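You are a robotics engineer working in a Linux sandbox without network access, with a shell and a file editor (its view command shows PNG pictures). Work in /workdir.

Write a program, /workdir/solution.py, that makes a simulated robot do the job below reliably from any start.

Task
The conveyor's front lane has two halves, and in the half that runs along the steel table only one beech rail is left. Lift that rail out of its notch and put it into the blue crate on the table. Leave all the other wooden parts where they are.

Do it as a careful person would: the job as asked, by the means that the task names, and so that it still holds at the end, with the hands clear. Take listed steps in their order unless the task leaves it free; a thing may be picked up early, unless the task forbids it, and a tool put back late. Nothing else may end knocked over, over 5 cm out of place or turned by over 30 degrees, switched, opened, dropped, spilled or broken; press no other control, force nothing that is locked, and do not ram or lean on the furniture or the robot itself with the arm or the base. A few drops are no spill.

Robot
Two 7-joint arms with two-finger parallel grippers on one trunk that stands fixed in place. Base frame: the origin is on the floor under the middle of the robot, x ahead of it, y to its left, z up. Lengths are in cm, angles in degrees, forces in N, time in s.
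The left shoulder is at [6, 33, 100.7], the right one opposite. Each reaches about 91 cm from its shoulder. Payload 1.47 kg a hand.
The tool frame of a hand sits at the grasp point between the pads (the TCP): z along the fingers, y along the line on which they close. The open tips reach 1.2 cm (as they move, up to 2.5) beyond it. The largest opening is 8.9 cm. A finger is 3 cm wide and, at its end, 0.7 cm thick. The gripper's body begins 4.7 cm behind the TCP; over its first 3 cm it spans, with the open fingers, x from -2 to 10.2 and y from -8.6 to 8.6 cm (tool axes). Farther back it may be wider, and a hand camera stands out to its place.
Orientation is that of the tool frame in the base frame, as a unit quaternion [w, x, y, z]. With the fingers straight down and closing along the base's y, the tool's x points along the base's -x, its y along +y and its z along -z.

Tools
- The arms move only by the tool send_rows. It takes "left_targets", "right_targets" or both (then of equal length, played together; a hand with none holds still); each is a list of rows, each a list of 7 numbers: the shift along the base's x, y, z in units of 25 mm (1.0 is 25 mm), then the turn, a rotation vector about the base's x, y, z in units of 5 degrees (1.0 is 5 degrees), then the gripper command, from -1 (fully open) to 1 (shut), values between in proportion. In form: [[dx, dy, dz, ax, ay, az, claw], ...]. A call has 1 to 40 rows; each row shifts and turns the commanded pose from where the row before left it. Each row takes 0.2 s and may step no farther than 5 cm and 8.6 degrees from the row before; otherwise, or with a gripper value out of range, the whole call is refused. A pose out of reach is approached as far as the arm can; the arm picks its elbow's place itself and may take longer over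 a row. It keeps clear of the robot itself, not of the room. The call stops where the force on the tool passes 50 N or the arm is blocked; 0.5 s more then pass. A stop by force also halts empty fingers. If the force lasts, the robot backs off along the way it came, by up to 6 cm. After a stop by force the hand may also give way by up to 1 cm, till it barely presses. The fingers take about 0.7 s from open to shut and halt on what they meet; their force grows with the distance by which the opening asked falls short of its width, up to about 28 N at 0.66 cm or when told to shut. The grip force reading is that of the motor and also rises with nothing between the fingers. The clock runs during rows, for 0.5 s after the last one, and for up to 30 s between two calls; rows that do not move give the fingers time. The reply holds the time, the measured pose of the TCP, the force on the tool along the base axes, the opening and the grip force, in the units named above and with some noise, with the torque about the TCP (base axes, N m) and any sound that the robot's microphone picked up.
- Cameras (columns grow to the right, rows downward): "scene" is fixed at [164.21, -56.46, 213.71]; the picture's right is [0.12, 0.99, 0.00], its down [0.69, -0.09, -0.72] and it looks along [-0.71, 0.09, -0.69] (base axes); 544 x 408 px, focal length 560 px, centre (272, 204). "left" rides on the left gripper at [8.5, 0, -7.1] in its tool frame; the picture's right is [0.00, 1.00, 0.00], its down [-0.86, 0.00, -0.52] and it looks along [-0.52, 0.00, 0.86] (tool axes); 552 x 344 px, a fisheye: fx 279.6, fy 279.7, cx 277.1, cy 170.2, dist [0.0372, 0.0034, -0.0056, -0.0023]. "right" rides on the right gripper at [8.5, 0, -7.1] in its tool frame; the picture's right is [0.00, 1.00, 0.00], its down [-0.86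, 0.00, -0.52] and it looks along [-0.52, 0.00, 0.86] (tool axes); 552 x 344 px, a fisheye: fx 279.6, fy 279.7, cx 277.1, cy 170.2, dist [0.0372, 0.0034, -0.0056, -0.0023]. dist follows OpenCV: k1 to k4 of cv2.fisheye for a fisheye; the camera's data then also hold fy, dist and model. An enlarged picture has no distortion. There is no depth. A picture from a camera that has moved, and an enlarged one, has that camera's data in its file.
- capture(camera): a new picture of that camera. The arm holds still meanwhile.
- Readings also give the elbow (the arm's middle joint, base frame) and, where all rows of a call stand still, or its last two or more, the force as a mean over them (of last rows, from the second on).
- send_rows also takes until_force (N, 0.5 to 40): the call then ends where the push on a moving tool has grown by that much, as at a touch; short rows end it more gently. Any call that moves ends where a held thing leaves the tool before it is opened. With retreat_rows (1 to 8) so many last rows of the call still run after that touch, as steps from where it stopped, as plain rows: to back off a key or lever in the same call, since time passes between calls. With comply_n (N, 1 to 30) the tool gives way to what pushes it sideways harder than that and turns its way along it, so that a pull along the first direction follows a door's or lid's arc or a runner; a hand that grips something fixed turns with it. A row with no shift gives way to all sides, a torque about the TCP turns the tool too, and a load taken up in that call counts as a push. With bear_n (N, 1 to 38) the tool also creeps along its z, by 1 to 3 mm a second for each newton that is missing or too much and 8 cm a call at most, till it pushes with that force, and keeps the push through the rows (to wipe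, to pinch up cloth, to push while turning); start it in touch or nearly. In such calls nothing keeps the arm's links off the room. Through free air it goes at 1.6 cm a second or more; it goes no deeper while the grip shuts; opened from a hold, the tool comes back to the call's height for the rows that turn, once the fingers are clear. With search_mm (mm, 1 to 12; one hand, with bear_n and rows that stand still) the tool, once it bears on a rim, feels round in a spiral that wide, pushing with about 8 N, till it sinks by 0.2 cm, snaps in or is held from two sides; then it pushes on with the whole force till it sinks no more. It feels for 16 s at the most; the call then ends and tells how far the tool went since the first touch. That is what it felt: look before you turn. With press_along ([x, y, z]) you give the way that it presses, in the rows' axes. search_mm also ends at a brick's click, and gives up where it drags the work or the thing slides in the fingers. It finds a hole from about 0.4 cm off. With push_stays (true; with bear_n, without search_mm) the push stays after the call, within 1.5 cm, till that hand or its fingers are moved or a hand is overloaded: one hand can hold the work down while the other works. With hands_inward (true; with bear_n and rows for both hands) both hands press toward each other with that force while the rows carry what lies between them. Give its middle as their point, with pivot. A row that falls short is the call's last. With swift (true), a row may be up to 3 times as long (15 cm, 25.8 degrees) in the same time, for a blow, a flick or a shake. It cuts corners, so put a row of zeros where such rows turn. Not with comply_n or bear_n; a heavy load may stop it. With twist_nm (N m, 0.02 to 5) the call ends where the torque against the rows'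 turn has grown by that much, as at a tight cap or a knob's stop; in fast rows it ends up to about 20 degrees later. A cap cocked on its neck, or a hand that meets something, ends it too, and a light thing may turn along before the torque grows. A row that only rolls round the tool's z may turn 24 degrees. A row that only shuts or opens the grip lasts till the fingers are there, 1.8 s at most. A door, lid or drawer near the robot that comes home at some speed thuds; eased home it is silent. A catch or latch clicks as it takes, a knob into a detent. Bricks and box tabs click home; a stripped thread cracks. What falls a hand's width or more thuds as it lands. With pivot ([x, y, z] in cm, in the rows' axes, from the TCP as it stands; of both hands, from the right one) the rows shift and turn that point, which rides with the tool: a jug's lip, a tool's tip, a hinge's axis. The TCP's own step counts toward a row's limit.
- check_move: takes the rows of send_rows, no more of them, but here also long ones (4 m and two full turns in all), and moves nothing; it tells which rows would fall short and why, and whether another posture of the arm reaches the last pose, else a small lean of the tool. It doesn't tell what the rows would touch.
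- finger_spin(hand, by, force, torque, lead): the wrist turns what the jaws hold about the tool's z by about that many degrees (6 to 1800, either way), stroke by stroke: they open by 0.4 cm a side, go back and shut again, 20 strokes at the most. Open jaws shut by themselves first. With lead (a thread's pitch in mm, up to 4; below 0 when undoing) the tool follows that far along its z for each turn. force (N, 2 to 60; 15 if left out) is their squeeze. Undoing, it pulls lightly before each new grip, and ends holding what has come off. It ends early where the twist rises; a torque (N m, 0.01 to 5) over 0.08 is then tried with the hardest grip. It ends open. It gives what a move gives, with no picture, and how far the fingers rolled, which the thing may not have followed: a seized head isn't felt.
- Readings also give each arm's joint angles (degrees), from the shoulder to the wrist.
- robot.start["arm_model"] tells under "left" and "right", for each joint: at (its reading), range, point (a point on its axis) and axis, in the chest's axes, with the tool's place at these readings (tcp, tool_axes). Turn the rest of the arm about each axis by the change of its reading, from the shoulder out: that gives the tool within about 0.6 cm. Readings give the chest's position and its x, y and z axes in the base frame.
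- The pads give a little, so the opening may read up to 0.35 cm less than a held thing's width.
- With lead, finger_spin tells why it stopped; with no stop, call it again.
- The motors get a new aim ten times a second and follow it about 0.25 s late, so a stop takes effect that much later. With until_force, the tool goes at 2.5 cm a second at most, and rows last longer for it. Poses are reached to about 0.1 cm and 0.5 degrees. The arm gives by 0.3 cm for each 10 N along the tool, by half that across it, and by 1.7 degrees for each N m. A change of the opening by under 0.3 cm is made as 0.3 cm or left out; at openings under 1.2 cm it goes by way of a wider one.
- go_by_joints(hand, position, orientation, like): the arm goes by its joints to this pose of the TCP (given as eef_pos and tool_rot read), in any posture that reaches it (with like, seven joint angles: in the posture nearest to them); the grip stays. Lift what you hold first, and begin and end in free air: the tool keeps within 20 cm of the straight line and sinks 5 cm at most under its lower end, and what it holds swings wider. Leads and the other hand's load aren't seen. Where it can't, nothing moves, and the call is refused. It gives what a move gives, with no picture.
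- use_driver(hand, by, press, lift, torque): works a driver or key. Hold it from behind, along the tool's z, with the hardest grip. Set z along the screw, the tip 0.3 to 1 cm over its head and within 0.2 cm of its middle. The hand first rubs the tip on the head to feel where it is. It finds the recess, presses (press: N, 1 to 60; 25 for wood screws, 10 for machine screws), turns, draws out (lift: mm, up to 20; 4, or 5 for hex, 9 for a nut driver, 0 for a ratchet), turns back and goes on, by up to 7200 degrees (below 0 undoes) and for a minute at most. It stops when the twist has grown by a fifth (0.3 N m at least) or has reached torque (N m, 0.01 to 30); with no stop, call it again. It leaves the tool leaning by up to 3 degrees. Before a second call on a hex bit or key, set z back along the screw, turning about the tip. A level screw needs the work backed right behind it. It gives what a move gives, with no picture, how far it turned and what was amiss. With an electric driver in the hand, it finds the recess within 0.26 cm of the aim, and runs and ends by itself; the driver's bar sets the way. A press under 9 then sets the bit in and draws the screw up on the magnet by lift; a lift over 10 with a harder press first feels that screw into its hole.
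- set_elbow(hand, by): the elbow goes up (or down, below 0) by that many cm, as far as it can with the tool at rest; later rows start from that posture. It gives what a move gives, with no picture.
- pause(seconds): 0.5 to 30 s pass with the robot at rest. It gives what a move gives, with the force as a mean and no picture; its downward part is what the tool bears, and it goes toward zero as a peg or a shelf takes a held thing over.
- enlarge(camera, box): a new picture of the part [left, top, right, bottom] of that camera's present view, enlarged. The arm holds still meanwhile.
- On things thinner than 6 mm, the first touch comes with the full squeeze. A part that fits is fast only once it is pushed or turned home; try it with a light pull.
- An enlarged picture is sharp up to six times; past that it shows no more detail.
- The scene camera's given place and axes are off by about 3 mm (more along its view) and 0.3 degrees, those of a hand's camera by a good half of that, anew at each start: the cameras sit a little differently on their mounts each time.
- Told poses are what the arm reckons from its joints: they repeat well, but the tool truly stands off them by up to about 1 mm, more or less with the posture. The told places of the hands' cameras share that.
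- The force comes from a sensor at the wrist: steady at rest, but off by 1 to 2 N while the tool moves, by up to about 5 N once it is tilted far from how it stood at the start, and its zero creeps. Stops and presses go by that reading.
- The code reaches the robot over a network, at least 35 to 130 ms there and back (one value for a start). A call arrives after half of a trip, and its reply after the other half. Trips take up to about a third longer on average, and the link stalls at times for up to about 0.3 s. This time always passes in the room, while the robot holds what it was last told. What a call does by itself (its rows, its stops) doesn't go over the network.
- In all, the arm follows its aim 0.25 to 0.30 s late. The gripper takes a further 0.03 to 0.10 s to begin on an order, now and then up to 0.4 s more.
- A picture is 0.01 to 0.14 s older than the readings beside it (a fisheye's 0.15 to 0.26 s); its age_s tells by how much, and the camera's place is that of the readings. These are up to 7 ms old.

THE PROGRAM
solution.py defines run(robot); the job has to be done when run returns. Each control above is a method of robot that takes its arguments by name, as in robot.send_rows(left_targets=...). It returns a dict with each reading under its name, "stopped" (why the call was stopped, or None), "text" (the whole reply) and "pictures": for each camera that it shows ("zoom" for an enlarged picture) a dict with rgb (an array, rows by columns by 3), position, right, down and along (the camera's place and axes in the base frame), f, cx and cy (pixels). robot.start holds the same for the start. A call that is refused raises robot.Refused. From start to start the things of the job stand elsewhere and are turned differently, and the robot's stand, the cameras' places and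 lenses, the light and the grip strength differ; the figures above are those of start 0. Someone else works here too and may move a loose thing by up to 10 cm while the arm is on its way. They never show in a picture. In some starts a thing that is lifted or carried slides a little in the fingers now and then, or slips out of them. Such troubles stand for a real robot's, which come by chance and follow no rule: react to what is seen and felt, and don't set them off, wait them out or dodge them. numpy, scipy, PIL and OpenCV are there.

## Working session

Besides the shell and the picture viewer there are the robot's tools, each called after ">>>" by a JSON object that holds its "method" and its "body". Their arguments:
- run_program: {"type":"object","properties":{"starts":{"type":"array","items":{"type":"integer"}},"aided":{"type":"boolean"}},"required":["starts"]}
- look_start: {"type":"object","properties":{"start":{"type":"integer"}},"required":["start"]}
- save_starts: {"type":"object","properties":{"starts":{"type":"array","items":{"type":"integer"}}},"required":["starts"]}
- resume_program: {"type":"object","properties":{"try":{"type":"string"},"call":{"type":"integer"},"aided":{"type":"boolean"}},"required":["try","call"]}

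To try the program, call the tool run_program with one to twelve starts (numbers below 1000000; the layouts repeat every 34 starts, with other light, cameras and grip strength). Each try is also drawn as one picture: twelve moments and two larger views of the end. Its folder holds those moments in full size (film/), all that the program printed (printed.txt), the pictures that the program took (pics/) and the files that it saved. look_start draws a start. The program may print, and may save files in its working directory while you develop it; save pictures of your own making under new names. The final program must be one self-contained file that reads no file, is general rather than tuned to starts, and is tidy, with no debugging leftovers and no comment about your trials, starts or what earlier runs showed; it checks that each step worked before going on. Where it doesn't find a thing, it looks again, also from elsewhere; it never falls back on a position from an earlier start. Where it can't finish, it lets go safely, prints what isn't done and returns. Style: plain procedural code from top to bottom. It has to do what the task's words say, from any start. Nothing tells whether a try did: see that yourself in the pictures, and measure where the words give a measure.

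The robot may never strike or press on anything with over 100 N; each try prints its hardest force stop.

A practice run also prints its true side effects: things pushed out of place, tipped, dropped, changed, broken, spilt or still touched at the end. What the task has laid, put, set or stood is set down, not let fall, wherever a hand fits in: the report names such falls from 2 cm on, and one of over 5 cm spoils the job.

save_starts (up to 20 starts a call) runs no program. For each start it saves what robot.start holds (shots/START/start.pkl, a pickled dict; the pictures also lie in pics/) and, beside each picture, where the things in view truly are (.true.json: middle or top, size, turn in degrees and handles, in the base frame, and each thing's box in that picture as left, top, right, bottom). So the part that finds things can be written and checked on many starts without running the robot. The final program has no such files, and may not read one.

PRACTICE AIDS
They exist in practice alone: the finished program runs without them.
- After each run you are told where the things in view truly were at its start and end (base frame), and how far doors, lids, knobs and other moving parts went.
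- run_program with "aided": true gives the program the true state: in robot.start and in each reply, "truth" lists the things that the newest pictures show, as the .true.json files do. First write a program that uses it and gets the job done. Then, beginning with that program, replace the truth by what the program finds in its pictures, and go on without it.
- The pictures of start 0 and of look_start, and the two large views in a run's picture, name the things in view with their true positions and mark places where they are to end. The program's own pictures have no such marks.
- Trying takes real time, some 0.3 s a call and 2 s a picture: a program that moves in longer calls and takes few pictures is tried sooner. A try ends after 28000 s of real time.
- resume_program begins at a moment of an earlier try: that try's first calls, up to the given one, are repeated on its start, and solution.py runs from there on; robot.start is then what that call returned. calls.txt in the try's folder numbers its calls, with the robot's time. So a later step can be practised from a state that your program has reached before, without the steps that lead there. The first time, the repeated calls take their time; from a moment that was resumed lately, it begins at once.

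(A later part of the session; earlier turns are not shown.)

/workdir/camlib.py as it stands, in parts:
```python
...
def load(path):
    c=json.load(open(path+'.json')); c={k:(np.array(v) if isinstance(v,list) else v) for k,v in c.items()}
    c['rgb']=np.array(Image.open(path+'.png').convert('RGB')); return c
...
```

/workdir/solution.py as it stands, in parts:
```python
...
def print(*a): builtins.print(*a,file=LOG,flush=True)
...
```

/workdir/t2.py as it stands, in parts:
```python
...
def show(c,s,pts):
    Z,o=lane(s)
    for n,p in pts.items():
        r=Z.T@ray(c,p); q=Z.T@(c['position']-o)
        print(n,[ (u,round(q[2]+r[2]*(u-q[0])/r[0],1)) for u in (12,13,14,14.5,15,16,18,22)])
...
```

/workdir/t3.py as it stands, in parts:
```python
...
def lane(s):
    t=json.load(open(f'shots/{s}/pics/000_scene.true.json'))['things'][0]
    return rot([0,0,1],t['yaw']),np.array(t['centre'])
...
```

View /workdir/pics/a.png

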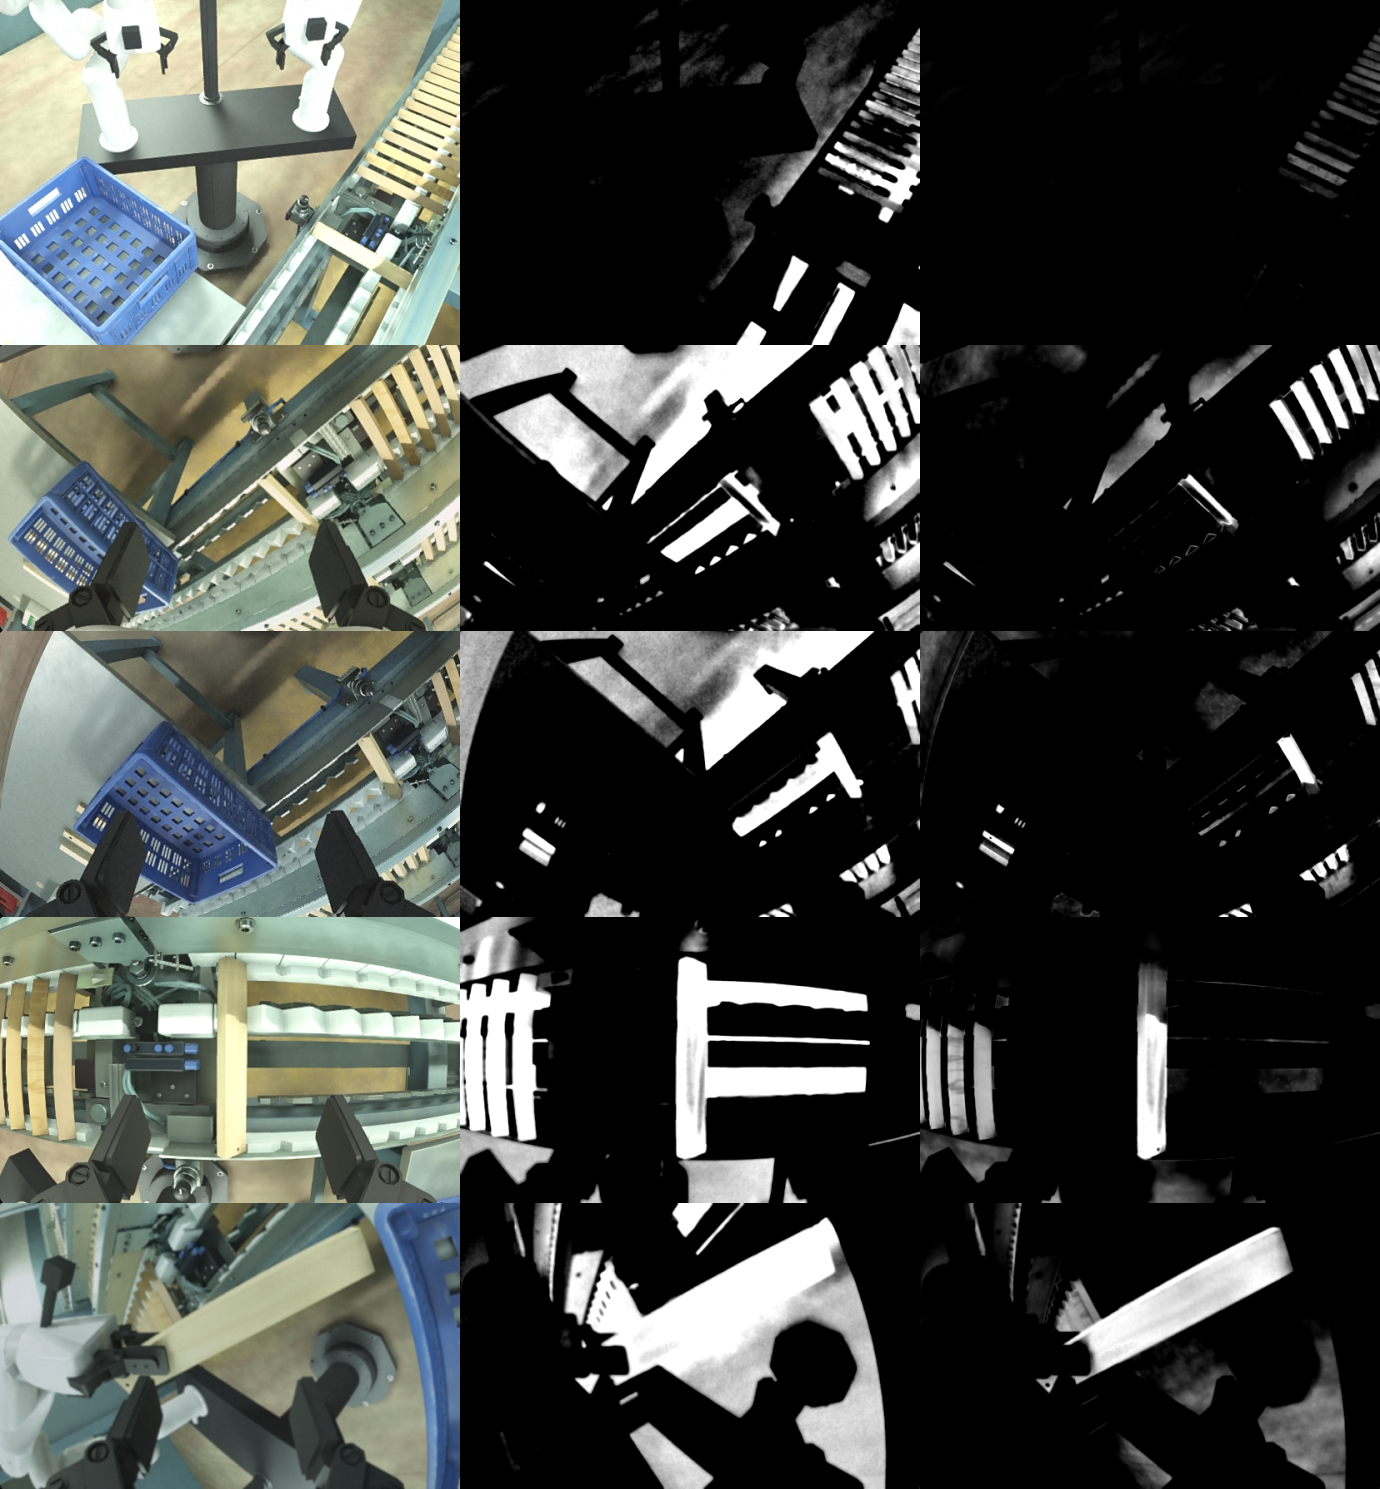

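```bash
cd /workdir; cat > part1.py <<'E'
"""Lift the lone beech rail out of the conveyor's front lane and lay it in the blue crate.

Poses are 4 x 4 matrices in the base frame; lengths are in cm, angles in degrees.
A rail's own axes are its length (x), its width (y) and its thickness (z).
"""
import itertools

import cv2
import numpy as np
from scipy.spatial.transform import Rotation

RAIL = np.array([28.0, 4.2, 1.8])
CRATE = np.array([40.0, 30.0, 17.0])
CRATE_WALL = 1.9
CRATE_FLOOR = 1.2
TABLE_HEIGHT = 74.0
LANE_HEIGHT = 73.0

SHOULDER = {"left": np.array([6.0, 33.0, 100.7]), "right": np.array([6.0, -33.0, 100.7])}

readings = {}
rng = np.random.default_rng(0)


# ---------------------------------------------------------------- geometry

def frame(position=(0, 0, 0), rotation=np.eye(3)):
    pose = np.eye(4)
    pose[:3, :3] = rotation
    pose[:3, 3] = position
    return pose


def shift(x=0.0, y=0.0, z=0.0):
    return frame((x, y, z))


def turn(axis, degrees):
    return frame(rotation=Rotation.from_euler(axis, degrees, degrees=True).as_matrix())


def inverse(pose):
    return np.linalg.inv(pose)


def apply(pose, points):
    return points @ pose[:3, :3].T + pose[:3, 3]


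def unit(vectors):
    return vectors / (np.linalg.norm(vectors, axis=-1, keepdims=True) + 1e-9)


def distance(a, b):
    return np.linalg.norm(a[:3, 3] - b[:3, 3])


def bearing(vector):
    return np.degrees(np.arctan2(vector[1], vector[0]))


def level_frame(pose, origin):
    """The upright frame at a pose whose x follows the pose's x, away from the origin."""
    along = pose[:3, 0]
    if along[:2] @ (pose[:2, 3] - origin[:2]) < 0:
        along = -along
    return frame(pose[:3, 3]) @ turn("z", bearing(along))


def ramp(values, low, high):
    return np.clip((values - low) / (high - low), 0, 1)


# ---------------------------------------------------------------- pictures

def make_view(picture):
    """The picture's camera with maps of warmth, brightness, woodiness and blueness."""
    rgb = cv2.GaussianBlur(picture["rgb"].astype(np.float32), (0, 0), 0.8)
    red, green, blue = rgb.transpose(2, 0, 1)
    light = rgb.mean(axis=2) + 1
    tint = (red - blue) / light
    grey = (light > np.median(light)) & (np.abs(tint) < 0.12) & (rgb.max(axis=2) < 250)
    warmth = (tint - (np.median(tint[grey]) if grey.any() else 0)) * light
    wood = ramp(warmth, 8, 26) * ramp(light / np.percentile(light, 60), 0.9, 1.4)
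    plastic = ramp((blue - np.maximum(red, green)) / (blue + 10), 0.12, 0.24)
    view = {name: value for name, value in picture.items() if name != "rgb"}
    view["tones"] = np.dstack([warmth, light]).astype(np.float32)
    view["wood"] = wood.astype(np.float32)
    view["blue"] = plastic.astype(np.float32)
    view["seen"] = np.ones(light.shape, np.float32)
    return view


def project(view, points):
    rays = points - view["position"]
    x, y, z = rays @ view["right"], rays @ view["down"], rays @ view["along"]
    if view.get("model") == "fisheye":
        radius = np.hypot(x, y) + 1e-9
        angle = np.minimum(np.arctan2(radius, z), 1.4)
        scale = angle * np.polyval([*view["dist"][::-1], 1], angle * angle) / radius
    else:
        scale = 1 / np.maximum(z, 1e-3)
    return view["cx"] + view["f"] * x * scale, view["cy"] + view.get("fy", view["f"]) * y * scale


def sample(view, name, points):
    """A map's values where the points (rows by columns by 3) show; 0 outside the picture."""
    columns, rows = (np.clip(p, -9, 9999).astype(np.float32) for p in project(view, points))
    return cv2.remap(view[name], columns, rows, cv2.INTER_LINEAR)


# ---------------------------------------------------------------- fitting shapes to pictures

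def box_edges(size):
    """Points on a box's edges, each with the normals of the two faces that meet there."""
    points, first, second = [], [], []
    for axis in range(3):
        a, b = np.eye(3)[(axis + 1) % 3], np.eye(3)[(axis + 2) % 3]
        count = int(np.clip(size[axis], 3, 20))
        for sign_a, sign_b, step in itertools.product((-1, 1), (-1, 1), range(count)):
            corner = sign_a * a + sign_b * b + ((2 * step + 1) / count - 1) * np.eye(3)[axis]
            points.append(corner * size / 2)
            first.append(sign_a * a)
            second.append(sign_b * b)
    return np.array(points), np.array(first), np.array(second)


RAIL_EDGES = box_edges(RAIL)
CRATE_EDGES = box_edges(CRATE)


def wood_edge(view, inner, outer):
    """Wood is warm, and warmer or brighter than what lies behind it."""
    inside = sample(view, "tones", inner)
    step = inside - sample(view, "tones", outer)
    contrast = np.maximum(step[..., 0], 0) / 25 + np.maximum(step[..., 1], 0) / 50
    return ramp(inside[..., 0], 0, 15) * ramp(inside[..., 1], 40, 80) * np.tanh(contrast)


def blue_edge(view, inner, outer):
    return sample(view, "blue", inner) - sample(view, "blue", outer)


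def outline_match(views, poses, edges, evidence, pixels):
    """For each pose, how much of the box's outline the pictures show (about 0 to 1)."""
    axes = poses[:, :3, :3].transpose(0, 2, 1)
    points, first, second = (part @ axes for part in edges)
    points = points + poses[:, None, :3, 3]
    along = np.cross(first, second)
    found = np.zeros(len(poses))
    shown = np.zeros(len(poses))
    for view in views:
        rays = points - view["position"]
        facing_first, facing_second = (rays * first).sum(-1), (rays * second).sum(-1)
        outward = np.cross(along, rays) * np.sign(facing_first)[..., None]
        outward = unit(outward) * np.linalg.norm(rays, axis=-1, keepdims=True) * pixels / view["f"]
        weight = (facing_first * facing_second < 0) * sample(view, "seen", points + outward)
        found += (weight * evidence(view, points - outward, points + outward)).sum(axis=1)
        shown += weight.sum(axis=1)
    return found / (shown + 6)


def bar_match(views, poses):
    """For each pose, how much a rail's axis is woodier than both its flanks (about 0 to 1)."""
    along = poses[:, None, :3, 0]
    points = poses[:, None, :3, 3] + along * np.linspace(-12.5, 12.5, 9)[:, None]
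    total = np.zeros(len(poses))
    for view in views:
        aside = 4.0 * unit(np.cross(along, points - view["position"]))
        flanks = np.maximum(sample(view, "wood", points + aside), sample(view, "wood", points - aside))
        total += (sample(view, "wood", points) - flanks).mean(axis=1)
    return total / len(views)


def improve(match, pose, spread, rounds=14, tries=160):
    """Search near a pose for the best match; spread is its doubt in its own six freedoms."""
    spread = np.array(spread, float)
    mean, covariance = np.zeros(6), np.eye(6)
    for _ in range(rounds):
        draws = rng.multivariate_normal(mean, covariance, tries)
        draws[0] = mean
        changes = np.tile(np.eye(4), (tries, 1, 1))
        changes[:, :3, 3] = draws[:, :3] * spread[:3]
        changes[:, :3, :3] = Rotation.from_rotvec(draws[:, 3:] * spread[3:], degrees=True).as_matrix()
        poses = pose @ changes
        scores = match(poses)
        order = np.argsort(0.001 * (draws ** 2).sum(axis=1) - scores)[:tries // 8]
        mean = draws[order].mean(axis=0)
        covariance = 0.3 * covariance + 0.7 * np.cov(draws[order].T)
    return poses[order[0]], scores[order[0]]


def fit_outline(views, pose, spread, edges=RAIL_EDGES, evidence=wood_edge, pixels=(4, 1.5)):
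    """Fit a box's outline, first roughly and then finely; gives the pose and its match."""
    for scale, width in zip((1, 0.3), pixels):
        pose, score = improve(lambda poses: outline_match(views, poses, edges, evidence, width),
                              pose, scale * np.array(spread))
    return pose, score


def best_of(fits):
    return max(fits, key=lambda fit: fit[1])


def grid_poses(points, yaws):
    poses = np.tile([turn("z", yaw) for yaw in yaws], (len(points), 1, 1))
    poses[:, :3, 3] = np.repeat(points, len(yaws), axis=0)
    return poses


def grid_around(middle, radius, step, height):
    """Level points around a middle, as rows by columns by 3."""
    offsets = np.arange(-radius, radius + step / 2, step)
    x, y = np.meshgrid(middle[0] + offsets, middle[1] + offsets)
    return np.dstack([x, y, np.full_like(x, height)])


def agreed(views, name, points):
    """A map's mean over the cameras that have the points in view; one camera alone counts half."""
    total = sum(sample(view, name, points) for view in views)
    return total / np.maximum(sum(sample(view, "seen", points) for view in views), 2)


# ---------------------------------------------------------------- finding the crate and the rail

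def find_crate(views, near=None):
    """The pose of the crate's middle, or None."""
    height = TABLE_HEIGHT + CRATE[2] / 2
    if near is None:
        points = grid_around((40, 0), 110, 2.0, height)
        blue = cv2.blur(agreed(views, "blue", points), (15, 15))
        near = points.reshape(-1, 3)[blue.argmax()]
    poses = grid_poses(grid_around(near, 12, 2.0, height).reshape(-1, 3), np.arange(0, 180, 7.5))
    rough = poses[outline_match(views, poses, CRATE_EDGES, blue_edge, 12).argmax()]
    crate, score = fit_outline(views, rough, (2, 2, 0, 0, 0, 5), CRATE_EDGES, blue_edge, (8, 4))
    return crate if score > 0.35 else None


def wooden_bars(views, middle, radius, heights, count):
    """Rough poses of rail-long bars of wood around a place, the clearest first."""
    layers = [grid_around(middle, radius, 1.5, height) for height in heights]
    wood = np.concatenate([agreed(views, "wood", layer).ravel() for layer in layers])
    seeds = np.concatenate(layers).reshape(-1, 3)[np.argsort(-wood)[:min(2500, (wood > 0.25).sum())]]
    if len(seeds) == 0:
        return []
    scores = np.array([bar_match(views, grid_poses(seeds, [yaw])) for yaw in range(0, 180, 6)])
    poses = [frame(seed) @ turn("z", 6 * best) for seed, best in zip(seeds, scores.argmax(axis=0))]
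    bars = []
    for index in np.argsort(-scores.max(axis=0)):
        if scores[:, index].max() < 0.1 or len(bars) == count:
            break
        offsets = [np.abs(apply(inverse(bar), seeds[index])) for bar in bars]
        if not any(offset[0] < 20 and offset[1] < 4 for offset in offsets):
            bars.append(poses[index])
    return bars


def loneness(views, bar):
    """How clearly a bar has empty notches beside it and a full row of rails farther along the lane."""
    across = np.arange(-60, 61, 1.0)
    u, v = np.meshgrid(np.linspace(-10, 2, 7), across)
    wood = agreed(views, "wood", apply(bar, np.dstack([u, v, np.zeros_like(u)]))).mean(axis=1)
    beside = wood[(np.abs(across) > 6) & (np.abs(across) < 18)].max()
    row = max(wood[across > 28].mean(), wood[across < -28].mean())
    return min(wood[np.abs(across) < 2].max() - beside, 2 * row)


def find_lone_rail(views):
    """The rough pose of the one rail in the emptied half of the lane, or None."""
    bars = wooden_bars(views, (30, 0), 85, [LANE_HEIGHT], 12)
    bars = [level_frame(bar, np.zeros(3)) for bar in bars]
    rated = [(bar, loneness(views, bar)) for bar in bars]
    if not rated or best_of(rated)[1] < 0.25:
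        return None
    return best_of(rated)[0]


def fit_rail(views, rough):
    """The full pose of a rail, however it is rolled about its length, and its match."""
    return best_of(fit_outline(views, rough @ turn("x", roll), (1.5, 0.7, 0.7, 15, 2.5, 2.5))
                   for roll in (0, 45, 90, 135))
E
cat > t5.py <<'E'
import pickle,json,sys,time,numpy as np
import part1 as P
from part1 import *
def err(pose,t):
    L=frame(t['centre'])@turn('z',t['yaw']); d=inverse(L)@pose
    if d[0,0]<0: d=d@turn('z',180)
    return np.round(d[:3,3],2), np.round([(np.degrees(np.arctan2(d[2,1],d[1,1]))+90)%180-90,np.degrees(np.arcsin(d[2,0])),bearing(d[:3,0])],1)
if __name__=='__main__':
  for s in map(int,sys.argv[1:]):
    d=pickle.load(open(f'shots/{s}/start.pkl','rb')); t=json.load(open(f'shots/{s}/pics/000_scene.true.json'))['things']
    views=[make_view(p) for p in d['pictures'].values()]
    t0=time.time(); c=find_crate(views); t1=time.time()
    out=f'{s:2d} crate '
    if c is not None:
        e=err(c,{'centre':np.array(t[1]['top'])+[0,0,7.3],'yaw':t[1]['yaw']}); out+=f"{e[0][:2]} {e[1][2]} {outline_match(views,c[None],CRATE_EDGES,blue_edge,4)[0]:.2f}"
    bars=[level_frame(b,np.zeros(3)) for b in wooden_bars(views,(30,0),85,[LANE_HEIGHT],12)]; t2=time.time()
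    ln=np.array([loneness(views,b) for b in bars]); k=ln.argmax()
    r,sc=fit_rail(views,bars[k]); t3=time.time()
    print(out,'| bar',k,round(bar_match(views,bars[k][None])[0],2),np.round(np.sort(ln)[::-1][:2],2),'fit',*err(r,t[0]),round(sc,2),np.round([t1-t0,t2-t1,t3-t2],1))
E
python3 t5.py $(seq 0 33)
```

```text
 0 crate [0.66 0.93] 1.3 0.79 | bar 0 0.8 [0.87 0.17] fit [ 0.83 -0.43 -0.64] [40.4 -2.2  0.5] 0.75 [5.  0.5 3.5]
 1 crate [0.27 0.4 ] 0.1 0.92 | bar 0 0.49 [0.42 0.19] fit [ 0.73  0.02 -0.19] [54.5 -4.6 -0.1] 0.75 [4.9 0.3 3.8]
 2 crate [0.34 0.26] 0.3 0.79 | bar 0 0.69 [0.66 0.35] fit [0.14 0.06 0.01] [46.1 -5.3 -0.1] 0.66 [5.1 0.4 3.5]
 3 crate [0.1  0.63] 0.6 0.84 | bar 0 0.78 [0.58 0.51] fit [ 0.96 -0.18 -0.63] [36.6 -2.5 -0.6] 0.76 [5.  0.4 2.7]
 4 crate [-0.57 -0.19] 1.0 0.82 | bar 0 0.82 [0.78 0.31] fit [-0.18  0.21  0.32] [47.3 -5.5 -0.7] 0.83 [4.7 0.3 3.5]
 5 crate [-0.28 -0.58] -0.2 0.79 | bar 0 0.76 [0.64 0.52] fit [ 0.23 -0.04 -0.93] [43.1 -4.7  0.7] 0.78 [5.1 0.6 4.2]
 6 crate [-0.14  0.44] 0.7 0.84 | bar 0 0.81 [0.7  0.13] fit [ 0.46 -0.13 -0.16] [46.3 -2.5  0.7] 0.71 [6.4 0.7 3.2]
 7 crate [-0.61 -0.3 ] -0.5 0.84 | bar 0 0.76 [0.76 0.12] fit [ 0.14 -0.27  0.09] [42.9 -3.1  0.2] 0.79 [4.9 0.4 4. ]
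 8 crate [ 0.18 -0.03] 0.1 0.69 | bar 0 0.79 [0.7 0.3] fit [-0.54  0.38  0.86] [46.1 -3.7  0.3] 0.83 [5.7 0.4 4.2]
 9 crate [-0.67  0.18] -0.7 0.77 | bar 0 0.68 [0.97 0.38] fit [0.   0.13 0.43] [45.  -3.8  0.6] 0.8 [5.3 0.5 3.7]
10 crate [-0.32  0.09] 0.2 0.89 | bar 0 0.59 [0.69 0.58] fit [0.07 0.06 0.07] [50.9 -3.1  0.3] 0.72 [3.7 0.2 2.4]
11 crate [ 0.18 -0.18] 0.2 0.78 | bar 0 0.79 [0.99 0.32] fit [-0.26  0.23  0.49] [44.2 -3.1  0.4] 0.81 [4.1 0.4 2.7]
12 crate [0.55 0.25] -1.0 0.44 | bar 0 0.62 [0.85 0.1 ] fit [-0.33  0.57  0.98] [-82.2  -3.2   0.3] 0.67 [3.1 0.3 2.5]
13 crate [-0.09 -0.66] -0.5 0.77 | bar 0 0.75 [0.62 0.54] fit [ 0.93 -0.1  -0.76] [43.5 -3.5 -0. ] 0.85 [3.5 0.4 2.3]
14 crate [ 0.69 -0.12] 0.0 0.68 | bar 0 0.83 [0.96 0.28] fit [-0.02 -0.17  0.24] [45.1 -2.6 -0. ] 0.81 [3.4 0.6 2.6]
15 crate [-0.3  -0.31] 0.2 0.83 | bar 0 0.52 [0.55 0.14] fit [1.14 0.34 0.49] [48.4 -6.9 -2. ] 0.52 [3.3 0.3 2.6]
16 crate [-0.69 -0.3 ] -0.1 0.87 | bar 0 0.47 [0.61 0.18] fit [-0.52 -0.4   0.43] [62.1 -5.4  1.7] 0.6 [4.  0.1 2.5]
17 crate [0.24 0.3 ] 0.4 0.89 | bar 0 0.36 [0.38 0.06] fit [ 1.   -0.06 -0.21] [56.5 -3.5 -0.3] 0.52 [3.8 0.2 2.6]
18 crate [0.39 0.77] 1.0 0.79 | bar 0 0.84 [0.95 0.22] fit [ 0.09  0.   -0.04] [47.3 -2.5 -0.1] 0.83 [3.6 0.4 2.8]
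19 crate [0.5  0.42] 0.3 0.94 | bar 0 0.48 [0.58 0.06] fit [ 0.99 -0.17 -0.32] [56.1 -5.5  0.1] 0.61 [3.8 0.1 2.6]
20 crate [0.13 0.29] -0.1 0.85 | bar 0 0.79 [0.8 0. ] fit [0.64 0.11 0.04] [43.2 -2.6  0.1] 0.8 [3.7 0.3 2.5]
21 crate [ 0.07 -0.53] 1.0 0.79 | bar 0 0.72 [0.5  0.19] fit [ 0.16 -0.11 -0.17] [45.3 -5.9 -1.8] 0.74 [3.7 0.3 2.4]
22 crate [-0.17 -0.48] 0.2 0.79 | bar 0 0.75 [0.66 0.53] fit [0.67 0.   0.09] [41.1 -3.3  0. ] 0.86 [4.  0.3 2.7]
23 crate [ 0.46 -0.08] -0.2 0.83 | bar 0 0.81 [0.98 0.47] fit [-0.26 -0.1   0.45] [44.5 -2.6  0.3] 0.84 [4.  0.6 2.9]
24 crate [-0.19 -0.12] -0.4 0.79 | bar 0 0.78 [0.89 0.5 ] fit [-0.41  0.07  1.  ] [46.4 -2.8  0.6] 0.82 [3.3 0.3 2.4]
25 crate [-0.76 -0.69] 0.3 0.76 | bar 0 0.72 [0.64 0.49] fit [-0.17  0.19  0.69] [49.1 -3.7  0.7] 0.64 [3.5 0.5 2.6]
26 crate [0.17 0.5 ] -0.7 0.85 | bar 3 0.4 [0.49 0.47] fit [64.57  1.05  1.46] [-69.4 -14.5  -4. ] 0.68 [3.5 0.4 2.6]
27 crate [-0.37 -0.78] -0.1 0.79 | bar 0 0.64 [0.71 0.46] fit [ 0.38 -0.19  0.08] [42.8 -2.6  0.7] 0.8 [3.3 0.6 2.4]
28 crate [ 0.07 -0.53] -0.6 0.72 | bar 0 0.78 [0.66 0.43] fit [-0.36  0.27  0.16] [39.6 -3.7  0.4] 0.86 [3.  0.3 2.4]
29 crate [-0.06 -0.46] 0.5 0.83 | bar 0 0.78 [0.96 0.52] fit [-0.07  0.11  0.11] [45.3 -2.5  0.6] 0.77 [3.5 0.6 2.6]
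30 crate [ 0.02 -0.51] -0.9 0.79 | bar 0 0.83 [0.98 0.24] fit [0.23 0.28 0.24] [46.7 -2.3  0.8] 0.83 [3.5 0.3 2.5]
31 crate [-0.85 -0.71] -0.4 0.75 | bar 0 0.74 [0.92 0.47] fit [ 0.06 -0.3  -0.46] [46.1 -6.2  0.1] 0.85 [3.2 0.3 2.5]
32 crate [-0.05 -0.36] -2.0 0.75 | bar 0 0.5 [0.48 0.45] fit [ 0.55 -0.06  0.06] [48.7 -2.6 -0.7] 0.62 [3.1 0.4 2.5]
33 crate [0.28 0.2 ] -0.1 0.87 | bar 0 0.83 [0.59 0.09] fit [0.3  0.22 0.35] [47.9 -3.8 -0.6] 0.88 [3.  0.5 4. ]
```

```bash
cd /workdir && ls && cat part1.py
```

```text
camlib.py
devlib.py
kin.py
lg.sh
mont.py
part1.py
pics
runs
shots
sl.sh
solution.py
start0
summ.py
t1.py
t2.py
t3.py
t4.py
t5.py
"""Lift the lone beech rail out of the conveyor's front lane and lay it in the blue crate.

Poses are 4 x 4 matrices in the base frame; lengths are in cm, angles in degrees.
A rail's own axes are its length (x), its width (y) and its thickness (z).
"""
import itertools

import cv2
import numpy as np
from scipy.spatial.transform import Rotation

RAIL = np.array([28.0, 4.2, 1.8])
CRATE = np.array([40.0, 30.0, 17.0])
CRATE_WALL = 1.9
CRATE_FLOOR = 1.2
TABLE_HEIGHT = 74.0
LANE_HEIGHT = 73.0

SHOULDER = {"left": np.array([6.0, 33.0, 100.7]), "right": np.array([6.0, -33.0, 100.7])}

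readings = {}
rng = np.random.default_rng(0)


# ---------------------------------------------------------------- geometry

def frame(position=(0, 0, 0), rotation=np.eye(3)):
    pose = np.eye(4)
    pose[:3, :3] = rotation
    pose[:3, 3] = position
    return pose


def shift(x=0.0, y=0.0, z=0.0):
    return frame((x, y, z))


def turn(axis, degrees):
    return frame(rotation=Rotation.from_euler(axis, degrees, degrees=True).as_matrix())


def inverse(pose):
    return np.linalg.inv(pose)


def apply(pose, points):
    return points @ pose[:3, :3].T + pose[:3, 3]


def unit(vectors):
    return vectors / (np.linalg.norm(vectors, axis=-1, keepdims=True) + 1e-9)


def distance(a, b):
    return np.linalg.norm(a[:3, 3] - b[:3, 3])


def bearing(vector):
    return np.degrees(np.arctan2(vector[1], vector[0]))


def level_frame(pose, origin):
    """The upright frame at a pose whose x follows the pose's x, away from the origin."""
    along = pose[:3, 0]
    if along[:2] @ (pose[:2, 3] - origin[:2]) < 0:
        along = -along
    return frame(pose[:3, 3]) @ turn("z", bearing(along))


def ramp(values, low, high):
    return np.clip((values - low) / (high - low), 0, 1)


# ---------------------------------------------------------------- pictures

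def make_view(picture):
    """The picture's camera with maps of warmth, brightness, woodiness and blueness."""
    rgb = cv2.GaussianBlur(picture["rgb"].astype(np.float32), (0, 0), 0.8)
    red, green, blue = rgb.transpose(2, 0, 1)
    light = rgb.mean(axis=2) + 1
    tint = (red - blue) / light
    grey = (light > np.median(light)) & (np.abs(tint) < 0.12) & (rgb.max(axis=2) < 250)
    warmth = (tint - (np.median(tint[grey]) if grey.any() else 0)) * light
    wood = ramp(warmth, 8, 26) * ramp(light / np.percentile(light, 60), 0.9, 1.4)
    plastic = ramp((blue - np.maximum(red, green)) / (blue + 10), 0.12, 0.24)
    view = {name: value for name, value in picture.items() if name != "rgb"}
    view["tones"] = np.dstack([warmth, light]).astype(np.float32)
    view["wood"] = wood.astype(np.float32)
    view["blue"] = plastic.astype(np.float32)
    view["seen"] = np.ones(light.shape, np.float32)
    return view


def project(view, points):
    rays = points - view["position"]
    x, y, z = rays @ view["right"], rays @ view["down"], rays @ view["along"]
    if view.get("model") == "fisheye":
        radius = np.hypot(x, y) + 1e-9
        angle = np.minimum(np.arctan2(radius, z), 1.4)
        scale = angle * np.polyval([*view["dist"][::-1], 1], angle * angle) / radius
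    else:
        scale = 1 / np.maximum(z, 1e-3)
    return view["cx"] + view["f"] * x * scale, view["cy"] + view.get("fy", view["f"]) * y * scale


def sample(view, name, points):
    """A map's values where the points (rows by columns by 3) show; 0 outside the picture."""
    columns, rows = (np.clip(p, -9, 9999).astype(np.float32) for p in project(view, points))
    return cv2.remap(view[name], columns, rows, cv2.INTER_LINEAR)


# ---------------------------------------------------------------- fitting shapes to pictures

def box_edges(size):
    """Points on a box's edges, each with the normals of the two faces that meet there."""
    points, first, second = [], [], []
    for axis in range(3):
        a, b = np.eye(3)[(axis + 1) % 3], np.eye(3)[(axis + 2) % 3]
        count = int(np.clip(size[axis], 3, 20))
        for sign_a, sign_b, step in itertools.product((-1, 1), (-1, 1), range(count)):
            corner = sign_a * a + sign_b * b + ((2 * step + 1) / count - 1) * np.eye(3)[axis]
            points.append(corner * size / 2)
            first.append(sign_a * a)
            second.append(sign_b * b)
    return np.array(points), np.array(first), np.array(second)


RAIL_EDGES = box_edges(RAIL)
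CRATE_EDGES = box_edges(CRATE)


def wood_edge(view, inner, outer):
    """Wood is warm, and warmer or brighter than what lies behind it."""
    inside = sample(view, "tones", inner)
    step = inside - sample(view, "tones", outer)
    contrast = np.maximum(step[..., 0], 0) / 25 + np.maximum(step[..., 1], 0) / 50
    return ramp(inside[..., 0], 0, 15) * ramp(inside[..., 1], 40, 80) * np.tanh(contrast)


def blue_edge(view, inner, outer):
    return sample(view, "blue", inner) - sample(view, "blue", outer)


def outline_match(views, poses, edges, evidence, pixels):
    """For each pose, how much of the box's outline the pictures show (about 0 to 1)."""
    axes = poses[:, :3, :3].transpose(0, 2, 1)
    points, first, second = (part @ axes for part in edges)
    points = points + poses[:, None, :3, 3]
    along = np.cross(first, second)
    found = np.zeros(len(poses))
    shown = np.zeros(len(poses))
    for view in views:
        rays = points - view["position"]
        facing_first, facing_second = (rays * first).sum(-1), (rays * second).sum(-1)
        outward = np.cross(along, rays) * np.sign(facing_first)[..., None]
        outward = unit(outward) * np.linalg.norm(rays, axis=-1, keepdims=True) * pixels / view["f"]
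        weight = (facing_first * facing_second < 0) * sample(view, "seen", points + outward)
        found += (weight * evidence(view, points - outward, points + outward)).sum(axis=1)
        shown += weight.sum(axis=1)
    return found / (shown + 6)


def bar_match(views, poses):
    """For each pose, how much a rail's axis is woodier than both its flanks (about 0 to 1)."""
    along = poses[:, None, :3, 0]
    points = poses[:, None, :3, 3] + along * np.linspace(-12.5, 12.5, 9)[:, None]
    total = np.zeros(len(poses))
    for view in views:
        aside = 4.0 * unit(np.cross(along, points - view["position"]))
        flanks = np.maximum(sample(view, "wood", points + aside), sample(view, "wood", points - aside))
        total += (sample(view, "wood", points) - flanks).mean(axis=1)
    return total / len(views)


def improve(match, pose, spread, rounds=14, tries=160):
    """Search near a pose for the best match; spread is its doubt in its own six freedoms."""
    spread = np.array(spread, float)
    mean, covariance = np.zeros(6), np.eye(6)
    for _ in range(rounds):
        draws = rng.multivariate_normal(mean, covariance, tries)
        draws[0] = mean
        changes = np.tile(np.eye(4), (tries, 1, 1))
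        changes[:, :3, 3] = draws[:, :3] * spread[:3]
        changes[:, :3, :3] = Rotation.from_rotvec(draws[:, 3:] * spread[3:], degrees=True).as_matrix()
        poses = pose @ changes
        scores = match(poses)
        order = np.argsort(0.001 * (draws ** 2).sum(axis=1) - scores)[:tries // 8]
        mean = draws[order].mean(axis=0)
        covariance = 0.3 * covariance + 0.7 * np.cov(draws[order].T)
    return poses[order[0]], scores[order[0]]


def fit_outline(views, pose, spread, edges=RAIL_EDGES, evidence=wood_edge, pixels=(4, 1.5)):
    """Fit a box's outline, first roughly and then finely; gives the pose and its match."""
    for scale, width in zip((1, 0.3), pixels):
        pose, score = improve(lambda poses: outline_match(views, poses, edges, evidence, width),
                              pose, scale * np.array(spread))
    return pose, score


def best_of(fits):
    return max(fits, key=lambda fit: fit[1])


def grid_poses(points, yaws):
    poses = np.tile([turn("z", yaw) for yaw in yaws], (len(points), 1, 1))
    poses[:, :3, 3] = np.repeat(points, len(yaws), axis=0)
    return poses


def grid_around(middle, radius, step, height):
    """Level points around a middle, as rows by columns by 3."""
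    offsets = np.arange(-radius, radius + step / 2, step)
    x, y = np.meshgrid(middle[0] + offsets, middle[1] + offsets)
    return np.dstack([x, y, np.full_like(x, height)])


def agreed(views, name, points):
    """A map's mean over the cameras that have the points in view; one camera alone counts half."""
    total = sum(sample(view, name, points) for view in views)
    return total / np.maximum(sum(sample(view, "seen", points) for view in views), 2)


# ---------------------------------------------------------------- finding the crate and the rail

def find_crate(views, near=None):
    """The pose of the crate's middle, or None."""
    height = TABLE_HEIGHT + CRATE[2] / 2
    if near is None:
        points = grid_around((40, 0), 110, 2.0, height)
        blue = cv2.blur(agreed(views, "blue", points), (15, 15))
        near = points.reshape(-1, 3)[blue.argmax()]
    poses = grid_poses(grid_around(near, 12, 2.0, height).reshape(-1, 3), np.arange(0, 180, 7.5))
    rough = poses[outline_match(views, poses, CRATE_EDGES, blue_edge, 12).argmax()]
    crate, score = fit_outline(views, rough, (2, 2, 0, 0, 0, 5), CRATE_EDGES, blue_edge, (8, 4))
    return crate if score > 0.35 else None


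def wooden_bars(views, middle, radius, heights, count):
    """Rough poses of rail-long bars of wood around a place, the clearest first."""
    layers = [grid_around(middle, radius, 1.5, height) for height in heights]
    wood = np.concatenate([agreed(views, "wood", layer).ravel() for layer in layers])
    seeds = np.concatenate(layers).reshape(-1, 3)[np.argsort(-wood)[:min(2500, (wood > 0.25).sum())]]
    if len(seeds) == 0:
        return []
    scores = np.array([bar_match(views, grid_poses(seeds, [yaw])) for yaw in range(0, 180, 6)])
    poses = [frame(seed) @ turn("z", 6 * best) for seed, best in zip(seeds, scores.argmax(axis=0))]
    bars = []
    for index in np.argsort(-scores.max(axis=0)):
        if scores[:, index].max() < 0.1 or len(bars) == count:
            break
        offsets = [np.abs(apply(inverse(bar), seeds[index])) for bar in bars]
        if not any(offset[0] < 20 and offset[1] < 4 for offset in offsets):
            bars.append(poses[index])
    return bars


def loneness(views, bar):
    """How clearly a bar has empty notches beside it and a full row of rails farther along the lane."""
    across = np.arange(-60, 61, 1.0)
    u, v = np.meshgrid(np.linspace(-10, 2, 7), across)
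    wood = agreed(views, "wood", apply(bar, np.dstack([u, v, np.zeros_like(u)]))).mean(axis=1)
    beside = wood[(np.abs(across) > 6) & (np.abs(across) < 18)].max()
    row = max(wood[across > 28].mean(), wood[across < -28].mean())
    return min(wood[np.abs(across) < 2].max() - beside, 2 * row)


def find_lone_rail(views):
    """The rough pose of the one rail in the emptied half of the lane, or None."""
    bars = wooden_bars(views, (30, 0), 85, [LANE_HEIGHT], 12)
    bars = [level_frame(bar, np.zeros(3)) for bar in bars]
    rated = [(bar, loneness(views, bar)) for bar in bars]
    if not rated or best_of(rated)[1] < 0.25:
        return None
    return best_of(rated)[0]


def fit_rail(views, rough):
    """The full pose of a rail, however it is rolled about its length, and its match."""
    return best_of(fit_outline(views, rough @ turn("x", roll), (1.5, 0.7, 0.7, 15, 2.5, 2.5))
                   for roll in (0, 45, 90, 135))
```

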